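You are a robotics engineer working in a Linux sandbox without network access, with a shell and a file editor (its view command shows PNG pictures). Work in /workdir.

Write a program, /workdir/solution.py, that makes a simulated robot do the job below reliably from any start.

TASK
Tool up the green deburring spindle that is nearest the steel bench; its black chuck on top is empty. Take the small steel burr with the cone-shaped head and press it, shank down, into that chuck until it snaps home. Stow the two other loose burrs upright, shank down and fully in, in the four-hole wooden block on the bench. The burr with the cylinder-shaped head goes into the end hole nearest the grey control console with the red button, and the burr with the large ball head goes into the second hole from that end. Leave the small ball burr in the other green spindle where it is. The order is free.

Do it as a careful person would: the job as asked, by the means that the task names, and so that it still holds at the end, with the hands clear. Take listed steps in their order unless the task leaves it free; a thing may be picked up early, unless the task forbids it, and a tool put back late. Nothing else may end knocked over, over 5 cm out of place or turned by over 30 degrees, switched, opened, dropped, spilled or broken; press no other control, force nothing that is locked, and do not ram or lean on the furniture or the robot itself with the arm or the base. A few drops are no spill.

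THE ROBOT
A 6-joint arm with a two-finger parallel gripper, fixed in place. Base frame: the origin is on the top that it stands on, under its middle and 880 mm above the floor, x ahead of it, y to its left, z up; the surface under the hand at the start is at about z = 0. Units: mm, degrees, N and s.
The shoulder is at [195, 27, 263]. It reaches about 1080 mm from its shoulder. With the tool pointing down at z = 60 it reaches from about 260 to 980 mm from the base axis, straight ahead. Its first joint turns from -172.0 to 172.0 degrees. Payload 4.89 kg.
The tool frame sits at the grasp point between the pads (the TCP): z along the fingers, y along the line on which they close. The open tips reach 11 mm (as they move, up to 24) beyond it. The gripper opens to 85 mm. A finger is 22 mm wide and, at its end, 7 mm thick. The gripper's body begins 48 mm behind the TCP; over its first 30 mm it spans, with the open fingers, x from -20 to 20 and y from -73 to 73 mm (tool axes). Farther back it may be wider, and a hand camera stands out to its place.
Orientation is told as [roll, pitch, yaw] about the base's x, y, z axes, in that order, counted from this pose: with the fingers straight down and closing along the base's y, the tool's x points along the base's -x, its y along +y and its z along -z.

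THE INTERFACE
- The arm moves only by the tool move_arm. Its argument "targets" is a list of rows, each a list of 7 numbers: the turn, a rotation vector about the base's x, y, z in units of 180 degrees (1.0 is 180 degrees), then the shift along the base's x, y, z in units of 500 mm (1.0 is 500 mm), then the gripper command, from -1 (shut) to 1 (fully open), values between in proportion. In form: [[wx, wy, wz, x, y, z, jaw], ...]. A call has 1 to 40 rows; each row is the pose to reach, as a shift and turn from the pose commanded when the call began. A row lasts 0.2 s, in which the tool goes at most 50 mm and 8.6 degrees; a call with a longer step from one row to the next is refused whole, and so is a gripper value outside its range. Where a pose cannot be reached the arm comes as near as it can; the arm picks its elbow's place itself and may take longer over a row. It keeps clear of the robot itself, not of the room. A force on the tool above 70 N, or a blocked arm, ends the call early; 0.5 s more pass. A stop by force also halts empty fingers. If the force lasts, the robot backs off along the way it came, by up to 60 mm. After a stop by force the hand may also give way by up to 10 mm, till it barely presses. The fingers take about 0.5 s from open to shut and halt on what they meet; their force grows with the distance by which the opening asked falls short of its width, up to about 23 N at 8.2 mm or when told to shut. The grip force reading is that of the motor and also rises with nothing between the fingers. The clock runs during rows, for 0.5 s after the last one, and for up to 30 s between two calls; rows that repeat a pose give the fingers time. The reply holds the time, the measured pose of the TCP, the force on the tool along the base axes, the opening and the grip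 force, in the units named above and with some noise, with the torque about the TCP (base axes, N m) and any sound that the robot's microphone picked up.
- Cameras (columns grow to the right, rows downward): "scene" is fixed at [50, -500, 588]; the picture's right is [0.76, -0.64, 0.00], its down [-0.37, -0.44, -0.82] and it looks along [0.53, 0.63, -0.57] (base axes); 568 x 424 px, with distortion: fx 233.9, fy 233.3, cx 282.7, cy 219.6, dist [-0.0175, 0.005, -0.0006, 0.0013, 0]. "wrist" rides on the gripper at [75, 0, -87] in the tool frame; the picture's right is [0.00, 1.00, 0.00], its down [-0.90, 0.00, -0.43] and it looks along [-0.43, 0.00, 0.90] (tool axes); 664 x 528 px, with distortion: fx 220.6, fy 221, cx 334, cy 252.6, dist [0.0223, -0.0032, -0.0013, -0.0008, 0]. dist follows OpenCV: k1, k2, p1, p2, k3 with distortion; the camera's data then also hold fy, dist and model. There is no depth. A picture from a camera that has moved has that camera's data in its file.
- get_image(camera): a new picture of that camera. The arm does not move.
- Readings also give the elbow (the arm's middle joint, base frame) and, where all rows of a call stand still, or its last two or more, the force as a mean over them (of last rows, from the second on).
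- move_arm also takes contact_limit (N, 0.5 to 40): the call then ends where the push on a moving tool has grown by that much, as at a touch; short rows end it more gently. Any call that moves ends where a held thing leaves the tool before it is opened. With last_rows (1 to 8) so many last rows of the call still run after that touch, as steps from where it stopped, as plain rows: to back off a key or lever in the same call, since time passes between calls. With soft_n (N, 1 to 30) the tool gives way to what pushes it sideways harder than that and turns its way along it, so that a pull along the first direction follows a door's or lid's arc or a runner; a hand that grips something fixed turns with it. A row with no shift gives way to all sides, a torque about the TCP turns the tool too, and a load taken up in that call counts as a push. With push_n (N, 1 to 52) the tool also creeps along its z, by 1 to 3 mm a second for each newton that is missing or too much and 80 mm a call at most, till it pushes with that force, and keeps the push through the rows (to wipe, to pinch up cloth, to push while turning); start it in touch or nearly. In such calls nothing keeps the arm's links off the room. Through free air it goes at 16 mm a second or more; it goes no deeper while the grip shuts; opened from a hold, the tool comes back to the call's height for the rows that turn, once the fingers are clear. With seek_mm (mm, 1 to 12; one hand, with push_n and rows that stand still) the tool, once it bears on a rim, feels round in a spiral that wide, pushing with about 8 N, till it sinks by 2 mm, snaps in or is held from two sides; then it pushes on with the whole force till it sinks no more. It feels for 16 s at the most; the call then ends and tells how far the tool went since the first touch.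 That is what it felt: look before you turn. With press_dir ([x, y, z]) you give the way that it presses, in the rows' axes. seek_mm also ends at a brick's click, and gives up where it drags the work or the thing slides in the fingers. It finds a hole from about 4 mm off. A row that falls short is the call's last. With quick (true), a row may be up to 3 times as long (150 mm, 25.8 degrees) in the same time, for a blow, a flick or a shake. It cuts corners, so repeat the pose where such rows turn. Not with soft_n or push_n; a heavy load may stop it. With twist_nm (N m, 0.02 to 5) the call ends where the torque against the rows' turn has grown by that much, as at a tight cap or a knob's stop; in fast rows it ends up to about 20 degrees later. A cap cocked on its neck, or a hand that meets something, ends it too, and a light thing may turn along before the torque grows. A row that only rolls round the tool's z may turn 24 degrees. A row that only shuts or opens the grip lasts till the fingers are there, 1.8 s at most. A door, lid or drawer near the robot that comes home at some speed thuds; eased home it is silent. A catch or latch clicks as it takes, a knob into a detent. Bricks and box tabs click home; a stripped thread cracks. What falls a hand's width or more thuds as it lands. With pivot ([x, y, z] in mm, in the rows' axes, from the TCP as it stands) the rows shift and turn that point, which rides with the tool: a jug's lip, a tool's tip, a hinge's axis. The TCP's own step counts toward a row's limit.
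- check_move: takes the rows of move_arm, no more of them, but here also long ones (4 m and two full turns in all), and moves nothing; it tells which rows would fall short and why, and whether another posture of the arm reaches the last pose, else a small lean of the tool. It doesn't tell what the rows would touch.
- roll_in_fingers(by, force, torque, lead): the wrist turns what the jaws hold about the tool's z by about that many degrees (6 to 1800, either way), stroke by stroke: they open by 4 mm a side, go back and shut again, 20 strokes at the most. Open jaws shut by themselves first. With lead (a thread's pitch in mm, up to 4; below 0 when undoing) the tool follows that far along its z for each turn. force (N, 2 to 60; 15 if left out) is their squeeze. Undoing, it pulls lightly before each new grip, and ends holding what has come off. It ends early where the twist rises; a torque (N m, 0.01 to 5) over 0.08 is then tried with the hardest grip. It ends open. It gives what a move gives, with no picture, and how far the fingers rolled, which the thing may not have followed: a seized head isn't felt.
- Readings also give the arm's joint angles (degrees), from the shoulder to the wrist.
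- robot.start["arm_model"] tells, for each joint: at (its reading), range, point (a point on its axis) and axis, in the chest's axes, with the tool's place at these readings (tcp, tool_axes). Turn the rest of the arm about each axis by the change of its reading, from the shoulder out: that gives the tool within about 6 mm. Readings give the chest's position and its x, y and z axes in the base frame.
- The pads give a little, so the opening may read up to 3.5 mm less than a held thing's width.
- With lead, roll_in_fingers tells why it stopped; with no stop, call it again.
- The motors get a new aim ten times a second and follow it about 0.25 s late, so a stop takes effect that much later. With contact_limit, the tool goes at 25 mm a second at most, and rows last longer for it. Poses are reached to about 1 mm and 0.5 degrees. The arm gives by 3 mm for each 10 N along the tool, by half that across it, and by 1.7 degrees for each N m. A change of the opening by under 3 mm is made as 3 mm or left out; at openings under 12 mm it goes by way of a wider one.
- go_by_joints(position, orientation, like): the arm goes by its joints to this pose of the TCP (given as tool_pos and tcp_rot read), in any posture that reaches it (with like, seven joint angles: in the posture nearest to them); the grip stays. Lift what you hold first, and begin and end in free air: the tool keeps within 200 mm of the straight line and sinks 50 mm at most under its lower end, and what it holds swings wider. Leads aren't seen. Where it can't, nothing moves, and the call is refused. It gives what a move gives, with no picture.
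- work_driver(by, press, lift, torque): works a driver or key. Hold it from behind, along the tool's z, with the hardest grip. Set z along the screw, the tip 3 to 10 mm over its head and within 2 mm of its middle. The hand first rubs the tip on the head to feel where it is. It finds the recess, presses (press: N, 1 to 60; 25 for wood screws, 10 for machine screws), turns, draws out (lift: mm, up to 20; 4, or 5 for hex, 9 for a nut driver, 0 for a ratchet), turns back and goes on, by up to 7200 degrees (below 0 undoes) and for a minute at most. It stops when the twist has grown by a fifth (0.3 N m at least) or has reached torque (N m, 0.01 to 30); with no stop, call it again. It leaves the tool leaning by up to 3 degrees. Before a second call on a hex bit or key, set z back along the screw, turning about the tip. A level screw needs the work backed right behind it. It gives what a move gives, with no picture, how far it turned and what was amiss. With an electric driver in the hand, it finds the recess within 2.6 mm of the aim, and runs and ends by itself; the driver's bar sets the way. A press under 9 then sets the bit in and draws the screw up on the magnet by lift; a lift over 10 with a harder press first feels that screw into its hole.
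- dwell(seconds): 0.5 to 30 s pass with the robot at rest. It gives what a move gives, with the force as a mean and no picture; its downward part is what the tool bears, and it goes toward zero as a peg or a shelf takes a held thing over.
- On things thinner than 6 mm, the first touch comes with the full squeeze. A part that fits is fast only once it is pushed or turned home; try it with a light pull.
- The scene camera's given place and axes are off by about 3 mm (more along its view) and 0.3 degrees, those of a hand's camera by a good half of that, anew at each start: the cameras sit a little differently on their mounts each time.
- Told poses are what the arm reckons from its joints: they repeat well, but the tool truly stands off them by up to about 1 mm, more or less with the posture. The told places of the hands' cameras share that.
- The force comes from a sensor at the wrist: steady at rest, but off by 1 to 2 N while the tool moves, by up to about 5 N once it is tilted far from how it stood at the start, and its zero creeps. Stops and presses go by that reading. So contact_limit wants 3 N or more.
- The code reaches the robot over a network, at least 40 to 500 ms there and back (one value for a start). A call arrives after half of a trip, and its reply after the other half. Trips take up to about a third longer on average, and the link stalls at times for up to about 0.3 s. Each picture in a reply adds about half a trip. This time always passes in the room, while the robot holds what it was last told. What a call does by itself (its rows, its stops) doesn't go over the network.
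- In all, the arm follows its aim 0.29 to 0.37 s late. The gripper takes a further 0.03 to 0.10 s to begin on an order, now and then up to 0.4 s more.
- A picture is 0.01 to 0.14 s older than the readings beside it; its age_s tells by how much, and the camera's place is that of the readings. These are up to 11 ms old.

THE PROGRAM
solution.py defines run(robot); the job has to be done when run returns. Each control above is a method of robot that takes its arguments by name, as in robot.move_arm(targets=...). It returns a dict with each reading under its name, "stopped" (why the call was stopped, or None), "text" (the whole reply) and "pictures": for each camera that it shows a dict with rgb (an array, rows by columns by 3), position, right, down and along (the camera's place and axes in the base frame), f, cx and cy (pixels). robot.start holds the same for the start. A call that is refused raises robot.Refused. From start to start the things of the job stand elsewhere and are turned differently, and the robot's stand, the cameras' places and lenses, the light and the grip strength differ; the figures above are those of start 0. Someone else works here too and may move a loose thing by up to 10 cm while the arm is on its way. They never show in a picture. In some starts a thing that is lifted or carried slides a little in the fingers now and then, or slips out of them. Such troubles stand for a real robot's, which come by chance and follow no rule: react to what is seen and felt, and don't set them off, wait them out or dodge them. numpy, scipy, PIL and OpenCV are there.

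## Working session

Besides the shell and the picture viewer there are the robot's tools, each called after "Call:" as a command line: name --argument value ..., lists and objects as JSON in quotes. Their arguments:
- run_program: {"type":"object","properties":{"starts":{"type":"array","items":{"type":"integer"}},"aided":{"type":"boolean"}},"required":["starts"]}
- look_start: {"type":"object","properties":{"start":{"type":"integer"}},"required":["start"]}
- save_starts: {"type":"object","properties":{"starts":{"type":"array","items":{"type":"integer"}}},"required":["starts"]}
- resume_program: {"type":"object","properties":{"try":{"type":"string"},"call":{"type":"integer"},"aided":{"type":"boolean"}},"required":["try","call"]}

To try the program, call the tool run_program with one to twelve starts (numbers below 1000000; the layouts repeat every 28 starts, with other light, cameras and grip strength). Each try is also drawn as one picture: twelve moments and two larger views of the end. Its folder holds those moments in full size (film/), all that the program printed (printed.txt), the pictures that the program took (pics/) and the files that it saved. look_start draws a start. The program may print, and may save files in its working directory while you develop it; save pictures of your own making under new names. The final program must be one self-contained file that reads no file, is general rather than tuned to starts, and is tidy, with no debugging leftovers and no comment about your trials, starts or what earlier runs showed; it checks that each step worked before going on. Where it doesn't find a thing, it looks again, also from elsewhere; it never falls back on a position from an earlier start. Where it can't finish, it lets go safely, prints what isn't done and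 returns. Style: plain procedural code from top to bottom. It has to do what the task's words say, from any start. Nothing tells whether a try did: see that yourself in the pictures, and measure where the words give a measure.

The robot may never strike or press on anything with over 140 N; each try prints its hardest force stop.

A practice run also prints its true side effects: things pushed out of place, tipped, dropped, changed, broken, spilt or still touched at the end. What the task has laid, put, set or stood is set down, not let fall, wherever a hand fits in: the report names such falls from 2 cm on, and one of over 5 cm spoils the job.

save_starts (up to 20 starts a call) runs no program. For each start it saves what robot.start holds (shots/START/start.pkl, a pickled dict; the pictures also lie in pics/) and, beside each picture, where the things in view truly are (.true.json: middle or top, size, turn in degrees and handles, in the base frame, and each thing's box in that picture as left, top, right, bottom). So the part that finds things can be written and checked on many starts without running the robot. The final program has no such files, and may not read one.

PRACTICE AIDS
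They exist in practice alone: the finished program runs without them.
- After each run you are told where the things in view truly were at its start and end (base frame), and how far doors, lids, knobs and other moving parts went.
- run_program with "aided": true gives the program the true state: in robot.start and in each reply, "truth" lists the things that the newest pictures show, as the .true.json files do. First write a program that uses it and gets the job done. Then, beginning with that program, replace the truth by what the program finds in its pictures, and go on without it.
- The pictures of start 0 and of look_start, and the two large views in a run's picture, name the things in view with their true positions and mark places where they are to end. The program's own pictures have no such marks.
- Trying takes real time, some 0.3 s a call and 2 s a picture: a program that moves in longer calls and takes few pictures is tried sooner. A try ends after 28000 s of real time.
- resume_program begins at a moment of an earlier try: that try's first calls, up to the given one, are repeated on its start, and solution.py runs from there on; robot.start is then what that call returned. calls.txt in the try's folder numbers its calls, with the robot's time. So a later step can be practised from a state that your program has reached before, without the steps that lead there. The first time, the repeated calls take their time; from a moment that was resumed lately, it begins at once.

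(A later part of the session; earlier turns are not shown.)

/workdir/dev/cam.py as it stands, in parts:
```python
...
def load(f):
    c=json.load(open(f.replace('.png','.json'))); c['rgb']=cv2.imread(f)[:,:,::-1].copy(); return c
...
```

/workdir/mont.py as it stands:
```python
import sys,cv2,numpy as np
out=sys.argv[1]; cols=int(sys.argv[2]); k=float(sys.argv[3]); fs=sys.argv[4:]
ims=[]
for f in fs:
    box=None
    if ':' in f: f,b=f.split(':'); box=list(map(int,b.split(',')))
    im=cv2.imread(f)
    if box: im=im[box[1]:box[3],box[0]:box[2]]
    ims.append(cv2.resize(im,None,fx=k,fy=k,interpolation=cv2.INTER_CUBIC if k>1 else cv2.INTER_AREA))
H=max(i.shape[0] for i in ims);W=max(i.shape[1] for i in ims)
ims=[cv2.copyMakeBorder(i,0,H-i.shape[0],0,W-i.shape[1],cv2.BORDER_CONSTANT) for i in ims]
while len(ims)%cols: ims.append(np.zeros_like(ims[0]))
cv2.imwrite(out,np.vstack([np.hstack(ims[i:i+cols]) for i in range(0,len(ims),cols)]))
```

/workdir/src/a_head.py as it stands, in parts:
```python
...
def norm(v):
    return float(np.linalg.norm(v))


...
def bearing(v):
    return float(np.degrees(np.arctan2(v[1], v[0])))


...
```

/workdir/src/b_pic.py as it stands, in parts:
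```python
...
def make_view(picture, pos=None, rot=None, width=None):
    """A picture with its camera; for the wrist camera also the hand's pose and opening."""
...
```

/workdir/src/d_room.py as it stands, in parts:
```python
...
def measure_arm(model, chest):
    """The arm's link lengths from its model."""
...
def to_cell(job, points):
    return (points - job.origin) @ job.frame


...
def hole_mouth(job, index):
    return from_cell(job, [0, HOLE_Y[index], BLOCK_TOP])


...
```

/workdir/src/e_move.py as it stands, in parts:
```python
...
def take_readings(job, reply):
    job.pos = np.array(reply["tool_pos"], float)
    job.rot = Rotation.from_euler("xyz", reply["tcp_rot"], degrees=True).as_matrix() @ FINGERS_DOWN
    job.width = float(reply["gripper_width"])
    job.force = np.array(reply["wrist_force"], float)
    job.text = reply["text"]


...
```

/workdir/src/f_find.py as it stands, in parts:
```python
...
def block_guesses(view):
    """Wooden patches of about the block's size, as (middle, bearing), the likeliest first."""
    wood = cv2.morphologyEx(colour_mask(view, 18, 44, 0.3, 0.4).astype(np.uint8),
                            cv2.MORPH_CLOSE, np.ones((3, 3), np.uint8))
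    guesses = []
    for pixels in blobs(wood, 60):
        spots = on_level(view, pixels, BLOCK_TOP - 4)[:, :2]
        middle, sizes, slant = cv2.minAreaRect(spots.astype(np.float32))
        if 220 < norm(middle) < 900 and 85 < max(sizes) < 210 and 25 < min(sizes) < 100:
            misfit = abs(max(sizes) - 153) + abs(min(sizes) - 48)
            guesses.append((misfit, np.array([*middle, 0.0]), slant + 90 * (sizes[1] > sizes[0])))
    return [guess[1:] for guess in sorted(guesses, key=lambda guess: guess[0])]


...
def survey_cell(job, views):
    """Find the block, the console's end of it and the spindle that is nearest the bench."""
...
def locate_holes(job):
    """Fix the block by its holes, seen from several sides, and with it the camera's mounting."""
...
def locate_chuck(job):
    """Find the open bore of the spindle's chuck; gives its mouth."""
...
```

```bash
cd /workdir; cat solution.py | tail -40; ls runs/*/pics | head -150; python3 - <<'E'
import json
t=json.load(open('/workdir/shots/0/pics/000_wrist.true.json'))
for x in t['things']: print(x)
E
```

```text
    R=S['cR'] if R is None else R
    p=S['cp'] if p is None else p
    for _ in range(4):
        d=np.array(p,float)-S['cp']; w=np.degrees(Rot.from_matrix(R@S['cR'].T).as_rotvec())
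        n=max(1,int(np.ceil(max(np.linalg.norm(d)/step,np.linalg.norm(w)/turn))))
        m=min(n,40-hold)
        rows=[[*(w*i/n/180),*(d*i/n/500),S['jaw']] for i in range(1,m+1)]
        rows+=[rows[-1]]*hold
        r=note(robot.move_arm(targets=[list(map(float,x)) for x in rows],**kw))
        S['cp'],S['cR']=S['cp']+d*m/n,rv(w*m/n)@S['cR']
        if r['stopped'] or 'push_n' in kw: S['cp'],S['cR']=S['p'],S['R']
        if m==n or r['stopped']: break
    return r
def ori(yaw,pitch=0,roll=0):
    # pitch>0: fingers swing away from the camera side (camera goes underneath)
    return rv([0,0,yaw])@rv([0,-pitch,0])@rv([roll,0,0])@R0
def jw(w): return w/42.5-1
def show(tag,r):
    extra=[l for l in r['text'].split('\n') if not l.startswith(('time','tool_pos','tcp_rot','wrist_','gripper_','joint','elbow','chest'))]
    print(tag,r.get('time'),r['tool_pos'],r['tcp_rot'],'F',r['wrist_force'],'T',r['wrist_torque'],'w',r['gripper_width'],r['gripper_force'],r['stopped'],extra)
def tr(robot,cam='wrist',only='burr'):
    r=robot.get_image(camera=cam)
    for t in r.get('truth',[]):
        if only in t['name'] and 'hole' not in t['name'] and 'small' not in t['name']: print('    ',t['name'],t['centre'],t['tilt'],t['yaw'],t['foot_top_z'])
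        if t['name']=='near spindle nose' and t['now']: print('    nose',t['now'])
    return r
def run(robot):
    note(robot.start); S['jaw']=-1
    def rep(tag,r): print(tag,(S['p']-p0).round(1),(S['p']-P).round(1),r['tcp_rot'],r['wrist_force'],r['stopped'])
    go(robot,[270,-261,380],ori(0))
    p0=P=np.array([270,-315,70.]); go(robot,P,ori(0),hold=1)
    for d in ([0,0,0],[0,0,-1],[0,0,-2],[0,0,-3],[0,0,-8],[0,0,-13],[0,0,-8],[0,0,-13],[.3,0,-13],[.6,0,-13],[.9,0,-13],[.6,0,-13],[.3,0,-13],[0,0,-13],[0,0,0],[0,0,-13]):
        P=p0+d; rep('m',go(robot,P,step=3,hold=1))
    for lim,st in ((3,1),(4,2),(4,5),(3,.5)):
        P=p0+[0,0,-25]; r=go(robot,P,step=st,contact_limit=lim); rep('c',r); show('',r)
        r=note(robot.dwell(seconds=1)); rep('d',r)
        P=S['p']+[0,0,6]; rep('u',go(robot,P,step=3,hold=1))
    go(robot,[220,-315,70])
    P=np.array([220,-315,15]); go(robot,[220,-315,30]); r=go(robot,P,step=1,contact_limit=3); show('bench',r)
    go(robot,[220,-315,70])
runs/002_start1/pics:
000_scene.json
000_scene.png
000_wrist.json
000_wrist.png

runs/004_start0/pics:
000_scene.json
000_scene.png
000_wrist.json
000_wrist.png
002_wrist.json
002_wrist.png
004_wrist.json
004_wrist.png
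006_wrist.json
006_wrist.png
009_wrist.json
009_wrist.png
011_wrist.json
011_wrist.png
013_wrist.json
013_wrist.png
015_wrist.json
015_wrist.png
018_wrist.json
018_wrist.png
020_wrist.json
020_wrist.png
022_wrist.json
022_wrist.png
024_wrist.json
024_wrist.png
025_scene.json
025_scene.png
027_wrist.json
027_wrist.png

runs/005_start4/pics:
000_scene.json
000_scene.png
000_wrist.json
000_wrist.png
002_scene.json
002_scene.png
004_scene.json
004_scene.png
006_scene.json
006_scene.png
008_scene.json
008_scene.png
010_wrist.json
010_wrist.png
015_wrist.json
015_wrist.png
019_wrist.json
019_wrist.png
022_wrist.json
022_wrist.png

runs/006_start0/pics:
000_scene.json
000_scene.png
000_wrist.json
000_wrist.png
005_wrist.json
005_wrist.png
007_wrist.json
007_wrist.png
009_wrist.json
009_wrist.png
013_wrist.json
013_wrist.png
015_wrist.json
015_wrist.png
019_wrist.json
019_wrist.png
025_wrist.json
025_wrist.png
031_wrist.json
031_wrist.png
039_wrist.json
039_wrist.png
042_wrist.json
042_wrist.png
044_wrist.json
044_wrist.png
046_wrist.json
046_wrist.png
049_wrist.json
049_wrist.png

runs/007_start0/pics:
000_scene.json
000_scene.png
000_wrist.json
000_wrist.png
005_wrist.json
005_wrist.png
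007_wrist.json
007_wrist.png
009_wrist.json
009_wrist.png
012_wrist.json
012_wrist.png
014_wrist.json
014_wrist.png
017_wrist.json
017_wrist.png
020_wrist.json
020_wrist.png
022_wrist.json
022_wrist.png
025_wrist.json
025_wrist.png
027_wrist.json
027_wrist.png
030_wrist.json
030_wrist.png
032_wrist.json
032_wrist.png
035_wrist.json
035_wrist.png
038_wrist.json
038_wrist.png
040_wrist.json
040_wrist.png
043_wrist.json
043_wrist.png
045_wrist.json
045_wrist.png
048_wrist.json
048_wrist.png
051_wrist.json
051_wrist.png
054_wrist.json
054_wrist.png
056_wrist.json
056_wrist.png
059_wrist.json
059_wrist.png
061_wrist.json
061_wrist.png
064_wrist.json
064_wrist.png
067_wrist.json
067_wrist.png
070_wrist.json
070_wrist.png
072_wrist.json
{'name': 'near spindle chuck', 'centre': [428.0, -44.0, 273.0], 'moves': 'turns', 'axis': [0.0, 0.0, 1.0], 'pivot': [428.0, -44.0, 282.0], 'now': 0.0, 'shut_open': [0.0, 360.0], 'box': [583, 318, 612, 338]}
{'name': 'cylinder burr', 'centre': [189.0, -300.0, 4.0], 'size': [10.0, 10.0, 48.0], 'yaw': -90.0, 'tilt': 87, 'foot_top_z': [-2.0, 10.0], 'box': [384, 126, 390, 154]}
{'name': 'fourth burr hole', 'top': [270.0, -369.0, 8.0], 'size': [8.0, 8.0], 'yaw': -90.0}
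{'name': 'large ball burr', 'centre': [178.0, -267.0, 23.0], 'size': [11.0, 11.0, 45.0], 'yaw': 109.0, 'tilt': 0, 'foot_top_z': [0.0, 45.0], 'box': [401, 129, 412, 136]}
{'name': 'third burr hole', 'top': [270.0, -333.0, 8.0], 'size': [8.0, 8.0], 'yaw': -90.0}
{'name': 'near spindle switch', 'centre': [219.0, -465.0, 110.0], 'handles': [[214.0, -465.0, 110.0]], 'moves': 'turns', 'axis': [1.0, 0.0, 0.0], 'pivot': [235.0, -465.0, 110.0], 'now': 0.0, 'shut_open': [0.0, 80.0], 'box': [290, 150, 305, 167]}
{'name': 'far spindle switch', 'centre': [219.0, -540.0, 110.0], 'handles': [[214.0, -540.0, 110.0]], 'moves': 'turns', 'axis': [1.0, 0.0, 0.0], 'pivot': [235.0, -540.0, 110.0], 'now': 0.0, 'shut_open': [0.0, 80.0], 'box': [245, 149, 260, 167]}
{'name': 'near brush switch', 'centre': [219.0, -615.0, 110.0], 'handles': [[214.0, -615.0, 110.0]], 'moves': 'turns', 'axis': [1.0, 0.0, 0.0], 'pivot': [235.0, -615.0, 110.0], 'now': 0.0, 'shut_open': [0.0, 80.0], 'box': [199, 149, 216, 167]}
{'name': 'console emergency stop button', 'centre': [300.0, -750.0, 250.0], 'handles': [[300.0, -750.0, 255.0]], 'moves': 'slides', 'axis': [0.0, 0.0, -1.0], 'now': 0.0, 'shut_open': [0.0, 6.0], 'box': [21, 218, 76, 252]}
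{'name': 'cone burr', 'centre': [270.0, -261.0, 33.0], 'size': [11.0, 11.0, 50.0], 'yaw': -90.0, 'tilt': 0, 'foot_top_z': [8.0, 58.0], 'box': [402, 182, 408, 187]}
{'name': 'far brush switch', 'centre': [219.0, -690.0, 110.0], 'handles': [[214.0, -690.0, 110.0]], 'moves': 'turns', 'axis': [1.0, 0.0, 0.0], 'pivot': [235.0, -690.0, 110.0], 'now': 0.0, 'shut_open': [0.0, 80.0], 'box': [152, 148, 170, 166]}
{'name': 'near spindle nose', 'centre': [428.0, -44.0, 204.0], 'moves': 'turns', 'axis': [1.0, 0.0, 0.0], 'pivot': [428.0, -44.0, 145.0], 'now': 0.0, 'shut_open': [-4.0, 4.0], 'box': [524, 277, 597, 328]}
```

View /workdir/start0/pics/000_scene.png

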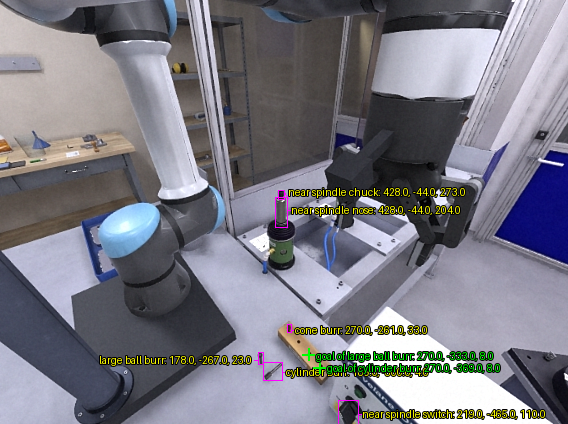

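View /workdir/start0/pics/000_wrist.png

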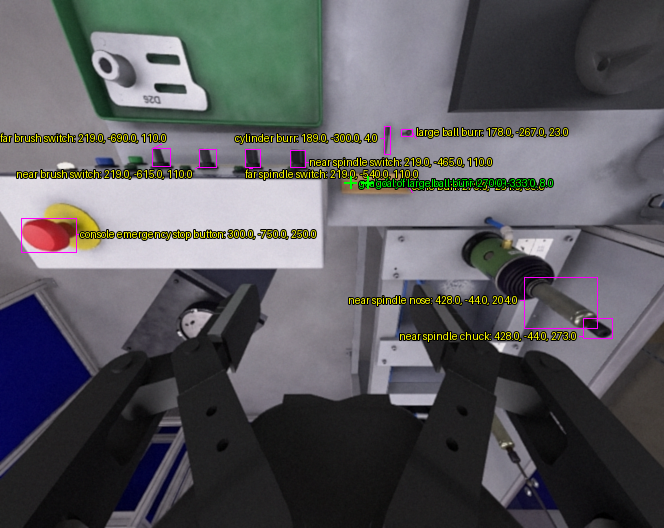

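```bash
cd /workdir; python3 - <<'E'
import re
s=open('src/f_find.py').read()
s=s.replace("if 220 < norm(middle) < 900 and","if 220 < norm(middle) < 620 and")
open('src/f_find.py','w').write(s)
E
cat > dev/dbg.py <<'E'

# ---- development only
import time as _time, pickle as _pickle
np.set_printoptions(precision=2, suppress=True, linewidth=200)
TRUE = {}
VIEWS = []
class Spy:
    def __init__(self, robot):
        self.robot, self.start, self.Refused = robot, robot.start, robot.Refused
        self.n = 0; self.t = 0
        self.note(robot.start)
    def note(self, r):
        for t in r.get('truth', []) or []:
            TRUE[t['name']] = t
        self.t = r.get('time', self.t)
    def __getattr__(self, name):
        f = getattr(self.robot, name)
        def call(**kw):
            r = f(**kw); self.n += 1; self.note(r); self.last = r
            if r.get('stopped') and 'contact_limit' not in kw: print('   STOP', self.n, r['stopped'], r['wrist_force'], r['tool_pos'])
            return r
        return call
_look = look
def look(job):
    v = _look(job)
    VIEWS.append(dict(n=job.robot.n, pos=job.pos, rot=job.rot, width=job.width, mount=job.mount.copy(), truth={k: t for k, t in TRUE.items() if 'burr' in k or 'chuck' in k}))
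    with open('views.pkl', 'wb') as f: _pickle.dump(VIEWS, f)
    return v
def new_job(robot):
    job = Record(robot=robot, hands={}, furniture={}, burrs={}, held=None, spindle=None, mount=np.zeros(6), opening=85.0, stopped=None)
    job.arm = measure_arm(robot.start["arm_model"], np.array(robot.start["chest_position"], float))
    take_readings(job, robot.start)
    job.aim = job.pos, job.rot
    return job
E
cat > dev/m1.py <<'E'
def run(robot):
    robot = Spy(robot)
    job = new_job(robot)
    pics = robot.start['pictures']
    views = [make_view(pics['scene']), make_view(pics['wrist'], job.pos, job.rot, job.width)]
    survey_cell(job, views)
    print('cell', job.origin, bearing(job.frame[:, 0]), 'spindle', to_cell(job, job.spindle), 'tray', np.array(job.furniture.get('tray', [0, 0])[1]), robot.n, robot.t)
    vs = locate_holes(job)
    print('holes', [hole_mouth(job, i)[:2] - TRUE[k]['top'][:2] for i, k in enumerate(['fourth burr hole', 'third burr hole'])], 'mount', job.mount, robot.n, robot.t)
    m = locate_chuck(job)
    print('chuck', m - TRUE['near spindle chuck']['pivot'], to_cell(job, m), robot.n, robot.t)
E
python3 - <<'E'
import pickle
d=pickle.load(open('/workdir/shots/0/start.pkl','rb')); print(d.keys())
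E
cat > dev/mk.sh <<'E'
cd /workdir; cat src/*.py dev/dbg.py "$@" > solution.py; python3 -m py_compile solution.py
E
chmod +x dev/mk.sh; dev/mk.sh dev/m1.py
```

```text
dict_keys(['stopped', 'text', 'time', 'tool_pos', 'tcp_rot', 'wrist_force', 'wrist_torque', 'gripper_width', 'gripper_force', 'joint angles', 'elbow', 'chest position', 'chest axes', 'pictures', 'arm_model'])
```

```bash
cd /workdir; sed -i 's/"chest_position"/"chest position"/' dev/dbg.py; dev/mk.sh dev/m1.py; python3 - <<'E'
import pickle
d=pickle.load(open('/workdir/shots/0/start.pkl','rb')); print(d['arm_model'])
E
```

```text
{'at': [-78.83, -7.07, 0.0, 100.86, 93.86, 89.99, -78.84], 'range': [[-170.0, 170.0], [-95.0, 112.0], [0.0, 0.0], [2.0, 164.0], [-66.0, 273.0], [-170.0, 170.0], [-175.0, 175.0]], 'point': [[60.0, 0.0, 0.0], [195.4, 26.7, 0.0], [195.4, 26.7, 0.0], [56.7, 52.7, 421.8], [132.5, -331.1, 395.9], [257.1, -306.5, 395.9], [276.5, -404.7, 296.0]], 'axis': [[0.0, 0.0, 1.0], [0.9811, 0.1937, 0.0], [0.0, 0.0, 0.0], [0.9811, 0.1937, 0.0], [-0.9811, -0.1937, 0.0], [-0.1937, 0.9811, -0.0012], [0.0004, -0.0011, -1.0]], 'slides': [False, False, False, False, False, False, False], 'tcp': [276.6, -404.8, 153.9], 'tool_axes': [[-1.0, -0.0003, -0.0004], [-0.0003, 1.0, -0.0011], [0.0004, -0.0011, -1.0]]}
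```

Call:
run_program --starts '[0,1,4]' --aided true

```text
start 0: the program ran to its end; ended at 52 s after 22 calls; force stops 0; side effects: none; picture: runs/010_start0/film.png
truly, at the start (base frame, mm): near spindle chuck middle [428.0, -44.0, 273.0], turned to 0.0 degrees (shut 0.0, open 360.0); cylinder burr middle [189.0, -300.0, 4.0], turned -90.0 degrees; fourth burr hole top [270.0, -369.0, 8.0], turned -90.0 degrees; large ball burr middle [178.0, -267.0, 23.0], turned 109.0 degrees; third burr hole top [270.0, -333.0, 8.0], turned -90.0 degrees; near spindle switch middle [219.0, -465.0, 110.0], turned to 0.0 degrees (shut 0.0, open 80.0); far spindle switch middle [219.0, -540.0, 110.0], turned to 0.0 degrees (shut 0.0, open 80.0); near brush switch middle [219.0, -615.0, 110.0], turned to 0.0 degrees (shut 0.0, open 80.0); console emergency stop button middle [300.0, -750.0, 250.0], slid to 0.0 (shut 0.0, open 6.0); cone burr middle [270.0, -261.0, 33.0], turned -90.0 degrees; far brush switch middle [219.0, -690.0, 110.0], turned to 0.0 degrees (shut 0.0, open 80.0); near spindle nose middle [428.0, -44.0, 204.0], turned to 0.0 degrees (shut -4.0, open 4.0)
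truly, at the end (base frame, mm): near spindle chuck middle [428.0, -44.0, 273.0], turned to 0.0 degrees (shut 0.0, open 360.0); cylinder burr middle [189.0, -300.0, 4.0], turned -90.0 degrees; fourth burr hole top [270.0, -369.0, 8.0], turned -90.0 degrees; large ball burr middle [178.0, -267.0, 23.0], turned 109.0 degrees; third burr hole top [270.0, -333.0, 8.0], turned -90.0 degrees; near spindle nose middle [428.0, -44.0, 204.0], turned to 0.0 degrees (shut -4.0, open 4.0); cone burr middle [270.0, -261.0, 33.0], turned -90.0 degrees; far spindle chuck middle [780.0, -35.0, 267.0], turned to 0.0 degrees (shut 0.0, open 360.0); far spindle nose middle [780.0, -35.0, 201.0], turned to 0.0 degrees (shut -4.0, open 4.0)
truly, parts that move: near spindle chuck turns from 0 (shut) to 360 (open) degrees: 0 at the start, 0 to 0 on the way, 0 at the end; near spindle switch turns from 0 (shut) to 80 (open) degrees: 0 at the start, 0 to 0 on the way, 0 at the end; far spindle switch turns from 0 (shut) to 80 (open) degrees: 0 at the start, 0 to 0 on the way, 0 at the end; near brush switch turns from 0 (shut) to 80 (open) degrees: 0 at the start, 0 to 0 on the way, 0 at the end; console emergency stop button slides from 0 (shut) to 6 (open) mm: 0 at the start, 0 to 0 on the way, 0 at the end; far brush switch turns from 0 (shut) to 80 (open) degrees: 0 at the start, 0 to 0 on the way, 0 at the end; near spindle nose turns from -4 (shut) to 4 (open) degrees: 0 at the start, 0 to 0 on the way, 0 at the end; far spindle chuck turns from 0 (shut) to 360 (open) degrees: 0 at the start, 0 to 0 on the way, 0 at the end
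cell [ 269.84 -315.27    0.  ] -0.16298675537109378 spindle [145.94 252.85   0.  ] tray [-104.05 -112.81   42.  ] 2 4.0
holes [array([0.05, 0.12]), array([0.  , 0.12])] mount [-0.49 -0.25 -1.75  0.15 -0.02  0.05] 13 35.3
chuck [ 0.34 -0.09  0.  ] [158.71 270.59 282.  ] 22 51.6

start 1: the program ran to its end; ended at 52 s after 22 calls; force stops 0; side effects: none; picture: runs/010_start1/film.png
truly, at the start (base frame, mm): near spindle chuck middle [334.0, 271.0, 273.0], turned to 0.0 degrees (shut 0.0, open 360.0); cylinder burr middle [346.0, -78.0, 4.0], turned -45.0 degrees; fourth burr hole top [452.0, -70.0, 8.0], turned -45.0 degrees; third burr hole top [426.0, -45.0, 8.0], turned -45.0 degrees; near spindle nose middle [334.0, 271.0, 204.0], turned to 0.0 degrees (shut -4.0, open 4.0); small ball burr middle [576.0, 527.0, 284.0], turned -45.0 degrees; far spindle chuck middle [576.0, 527.0, 267.0], turned to 0.0 degrees (shut 0.0, open 360.0); far spindle nose middle [576.0, 527.0, 201.0], turned to 0.0 degrees (shut -4.0, open 4.0)
truly, at the end (base frame, mm): near spindle chuck middle [334.0, 271.0, 273.0], turned to 0.0 degrees (shut 0.0, open 360.0); cylinder burr middle [346.0, -78.0, 4.0], turned -45.0 degrees; fourth burr hole top [452.0, -70.0, 8.0], turned -45.0 degrees; large ball burr middle [169.0, -292.0, 23.0], turned 96.0 degrees; third burr hole top [426.0, -45.0, 8.0], turned -45.0 degrees; near spindle nose middle [334.0, 271.0, 204.0], turned to 0.0 degrees (shut -4.0, open 4.0); cone burr middle [375.0, 6.0, 33.0], turned -45.0 degrees
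truly, parts that move: near spindle chuck turns from 0 (shut) to 360 (open) degrees: 0 at the start, 0 to 0 on the way, 0 at the end; near spindle nose turns from -4 (shut) to 4 (open) degrees: 0 at the start, 0 to 0 on the way, 0 at the end; far spindle chuck turns from 0 (shut) to 360 (open) degrees: 0 at the start, 0 to 0 on the way, 0 at the end; far spindle nose turns from -4 (shut) to 4 (open) degrees: 0 at the start, 0 to 0 on the way, 0 at the end; console emergency stop button slides from 0 (shut) to 6 (open) mm: 0 at the start, 0 to 0 on the way, 0 at the end; near spindle switch turns from 0 (shut) to 80 (open) degrees: 0 at the start, 0 to 0 on the way, 0 at the end; far spindle switch turns from 0 (shut) to 80 (open) degrees: 0 at the start, 0 to 0 on the way, 0 at the end; near brush switch turns from 0 (shut) to 80 (open) degrees: 0 at the start, 0 to 0 on the way, 0 at the end
cell [416.36 -31.79   0.  ] 45.352622985839844 spindle [155.84 244.61   0.  ] tray [-113.31 -112.43   42.  ] 2 3.0
holes [array([-0.06, -0.39]), array([0.54, 0.12])] mount [-1.94 -1.78 -0.88 -0.07 -0.1   0.02] 13 35.0
chuck [0.5  0.02 0.  ] [157.71 270.78 282.  ] 22 51.8

start 4: the program ran to its end; ended at 54 s after 22 calls; force stops 0; side effects: none; picture: runs/010_start4/film.png
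truly, at the start (base frame, mm): near spindle chuck middle [428.0, -45.0, 273.0], turned to 0.0 degrees (shut 0.0, open 360.0); cylinder burr middle [189.0, -300.0, 4.0], turned -90.0 degrees; fourth burr hole top [270.0, -369.0, 8.0], turned -90.0 degrees; large ball burr middle [99.0, -329.0, 23.0], turned 4.0 degrees; third burr hole top [270.0, -333.0, 8.0], turned -90.0 degrees; small ball burr middle [780.0, -35.0, 284.0], turned -90.0 degrees; far spindle chuck middle [780.0, -35.0, 267.0], turned to 0.0 degrees (shut 0.0, open 360.0); near spindle nose middle [428.0, -45.0, 204.0], turned to 0.0 degrees (shut -4.0, open 4.0); far spindle nose middle [780.0, -35.0, 201.0], turned to 0.0 degrees (shut -4.0, open 4.0)
truly, at the end (base frame, mm): near spindle chuck middle [428.0, -45.0, 273.0], turned to 0.0 degrees (shut 0.0, open 360.0); cylinder burr middle [189.0, -300.0, 4.0], turned -90.0 degrees; fourth burr hole top [270.0, -369.0, 8.0], turned -90.0 degrees; large ball burr middle [99.0, -329.0, 23.0], turned 4.0 degrees; third burr hole top [270.0, -333.0, 8.0], turned -90.0 degrees; near spindle nose middle [428.0, -45.0, 204.0], turned to 0.0 degrees (shut -4.0, open 4.0); cone burr middle [270.0, -261.0, 33.0], turned -90.0 degrees; far spindle chuck middle [780.0, -35.0, 267.0], turned to 0.0 degrees (shut 0.0, open 360.0); far spindle nose middle [780.0, -35.0, 201.0], turned to 0.0 degrees (shut -4.0, open 4.0)
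truly, parts that move: near spindle chuck turns from 0 (shut) to 360 (open) degrees: 0 at the start, 0 to 0 on the way, 0 at the end; far spindle chuck turns from 0 (shut) to 360 (open) degrees: 0 at the start, 0 to 0 on the way, 0 at the end; near spindle nose turns from -4 (shut) to 4 (open) degrees: 0 at the start, 0 to 0 on the way, 0 at the end; far spindle nose turns from -4 (shut) to 4 (open) degrees: 0 at the start, 0 to 0 on the way, 0 at the end; near spindle switch turns from 0 (shut) to 80 (open) degrees: 0 at the start, 0 to 0 on the way, 0 at the end; far spindle switch turns from 0 (shut) to 80 (open) degrees: 0 at the start, 0 to 0 on the way, 0 at the end; near brush switch turns from 0 (shut) to 80 (open) degrees: 0 at the start, 0 to 0 on the way, 0 at the end; console emergency stop button slides from 0 (shut) to 6 (open) mm: 0 at the start, 0 to 0 on the way, 0 at the end
cell [ 268.52 -311.42    0.  ] -0.5242614746093749 spindle [148.8  259.61   0.  ] tray [-102.46 -112.01   42.  ] 2 4.1
holes [array([-0.49,  0.32]), array([-0.44,  0.32])] mount [-1.22  0.62  1.99  0.14  0.09  0.17] 13 36.8
chuck [-0.18  0.04  0.  ] [157.84 269.95 282.  ] 22 54.1
```

```bash
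cd /workdir; ls runs/010_start0 runs/010_start0/pics; python3 mont.py /tmp/a.png 3 0.8 $(ls runs/010_start0/pics/*wrist.png | tail -n +2)
```

```text
runs/010_start0:
calls.txt
film
film.png
pics
printed.txt
solution.py
views.pkl

runs/010_start0/pics:
000_scene.json
000_scene.png
000_wrist.json
000_wrist.png
002_wrist.json
002_wrist.png
005_wrist.json
005_wrist.png
009_wrist.json
009_wrist.png
012_wrist.json
012_wrist.png
015_wrist.json
015_wrist.png
017_wrist.json
017_wrist.png
021_wrist.json
021_wrist.png
023_wrist.json
023_wrist.png
026_wrist.json
026_wrist.png
028_wrist.json
028_wrist.png
```

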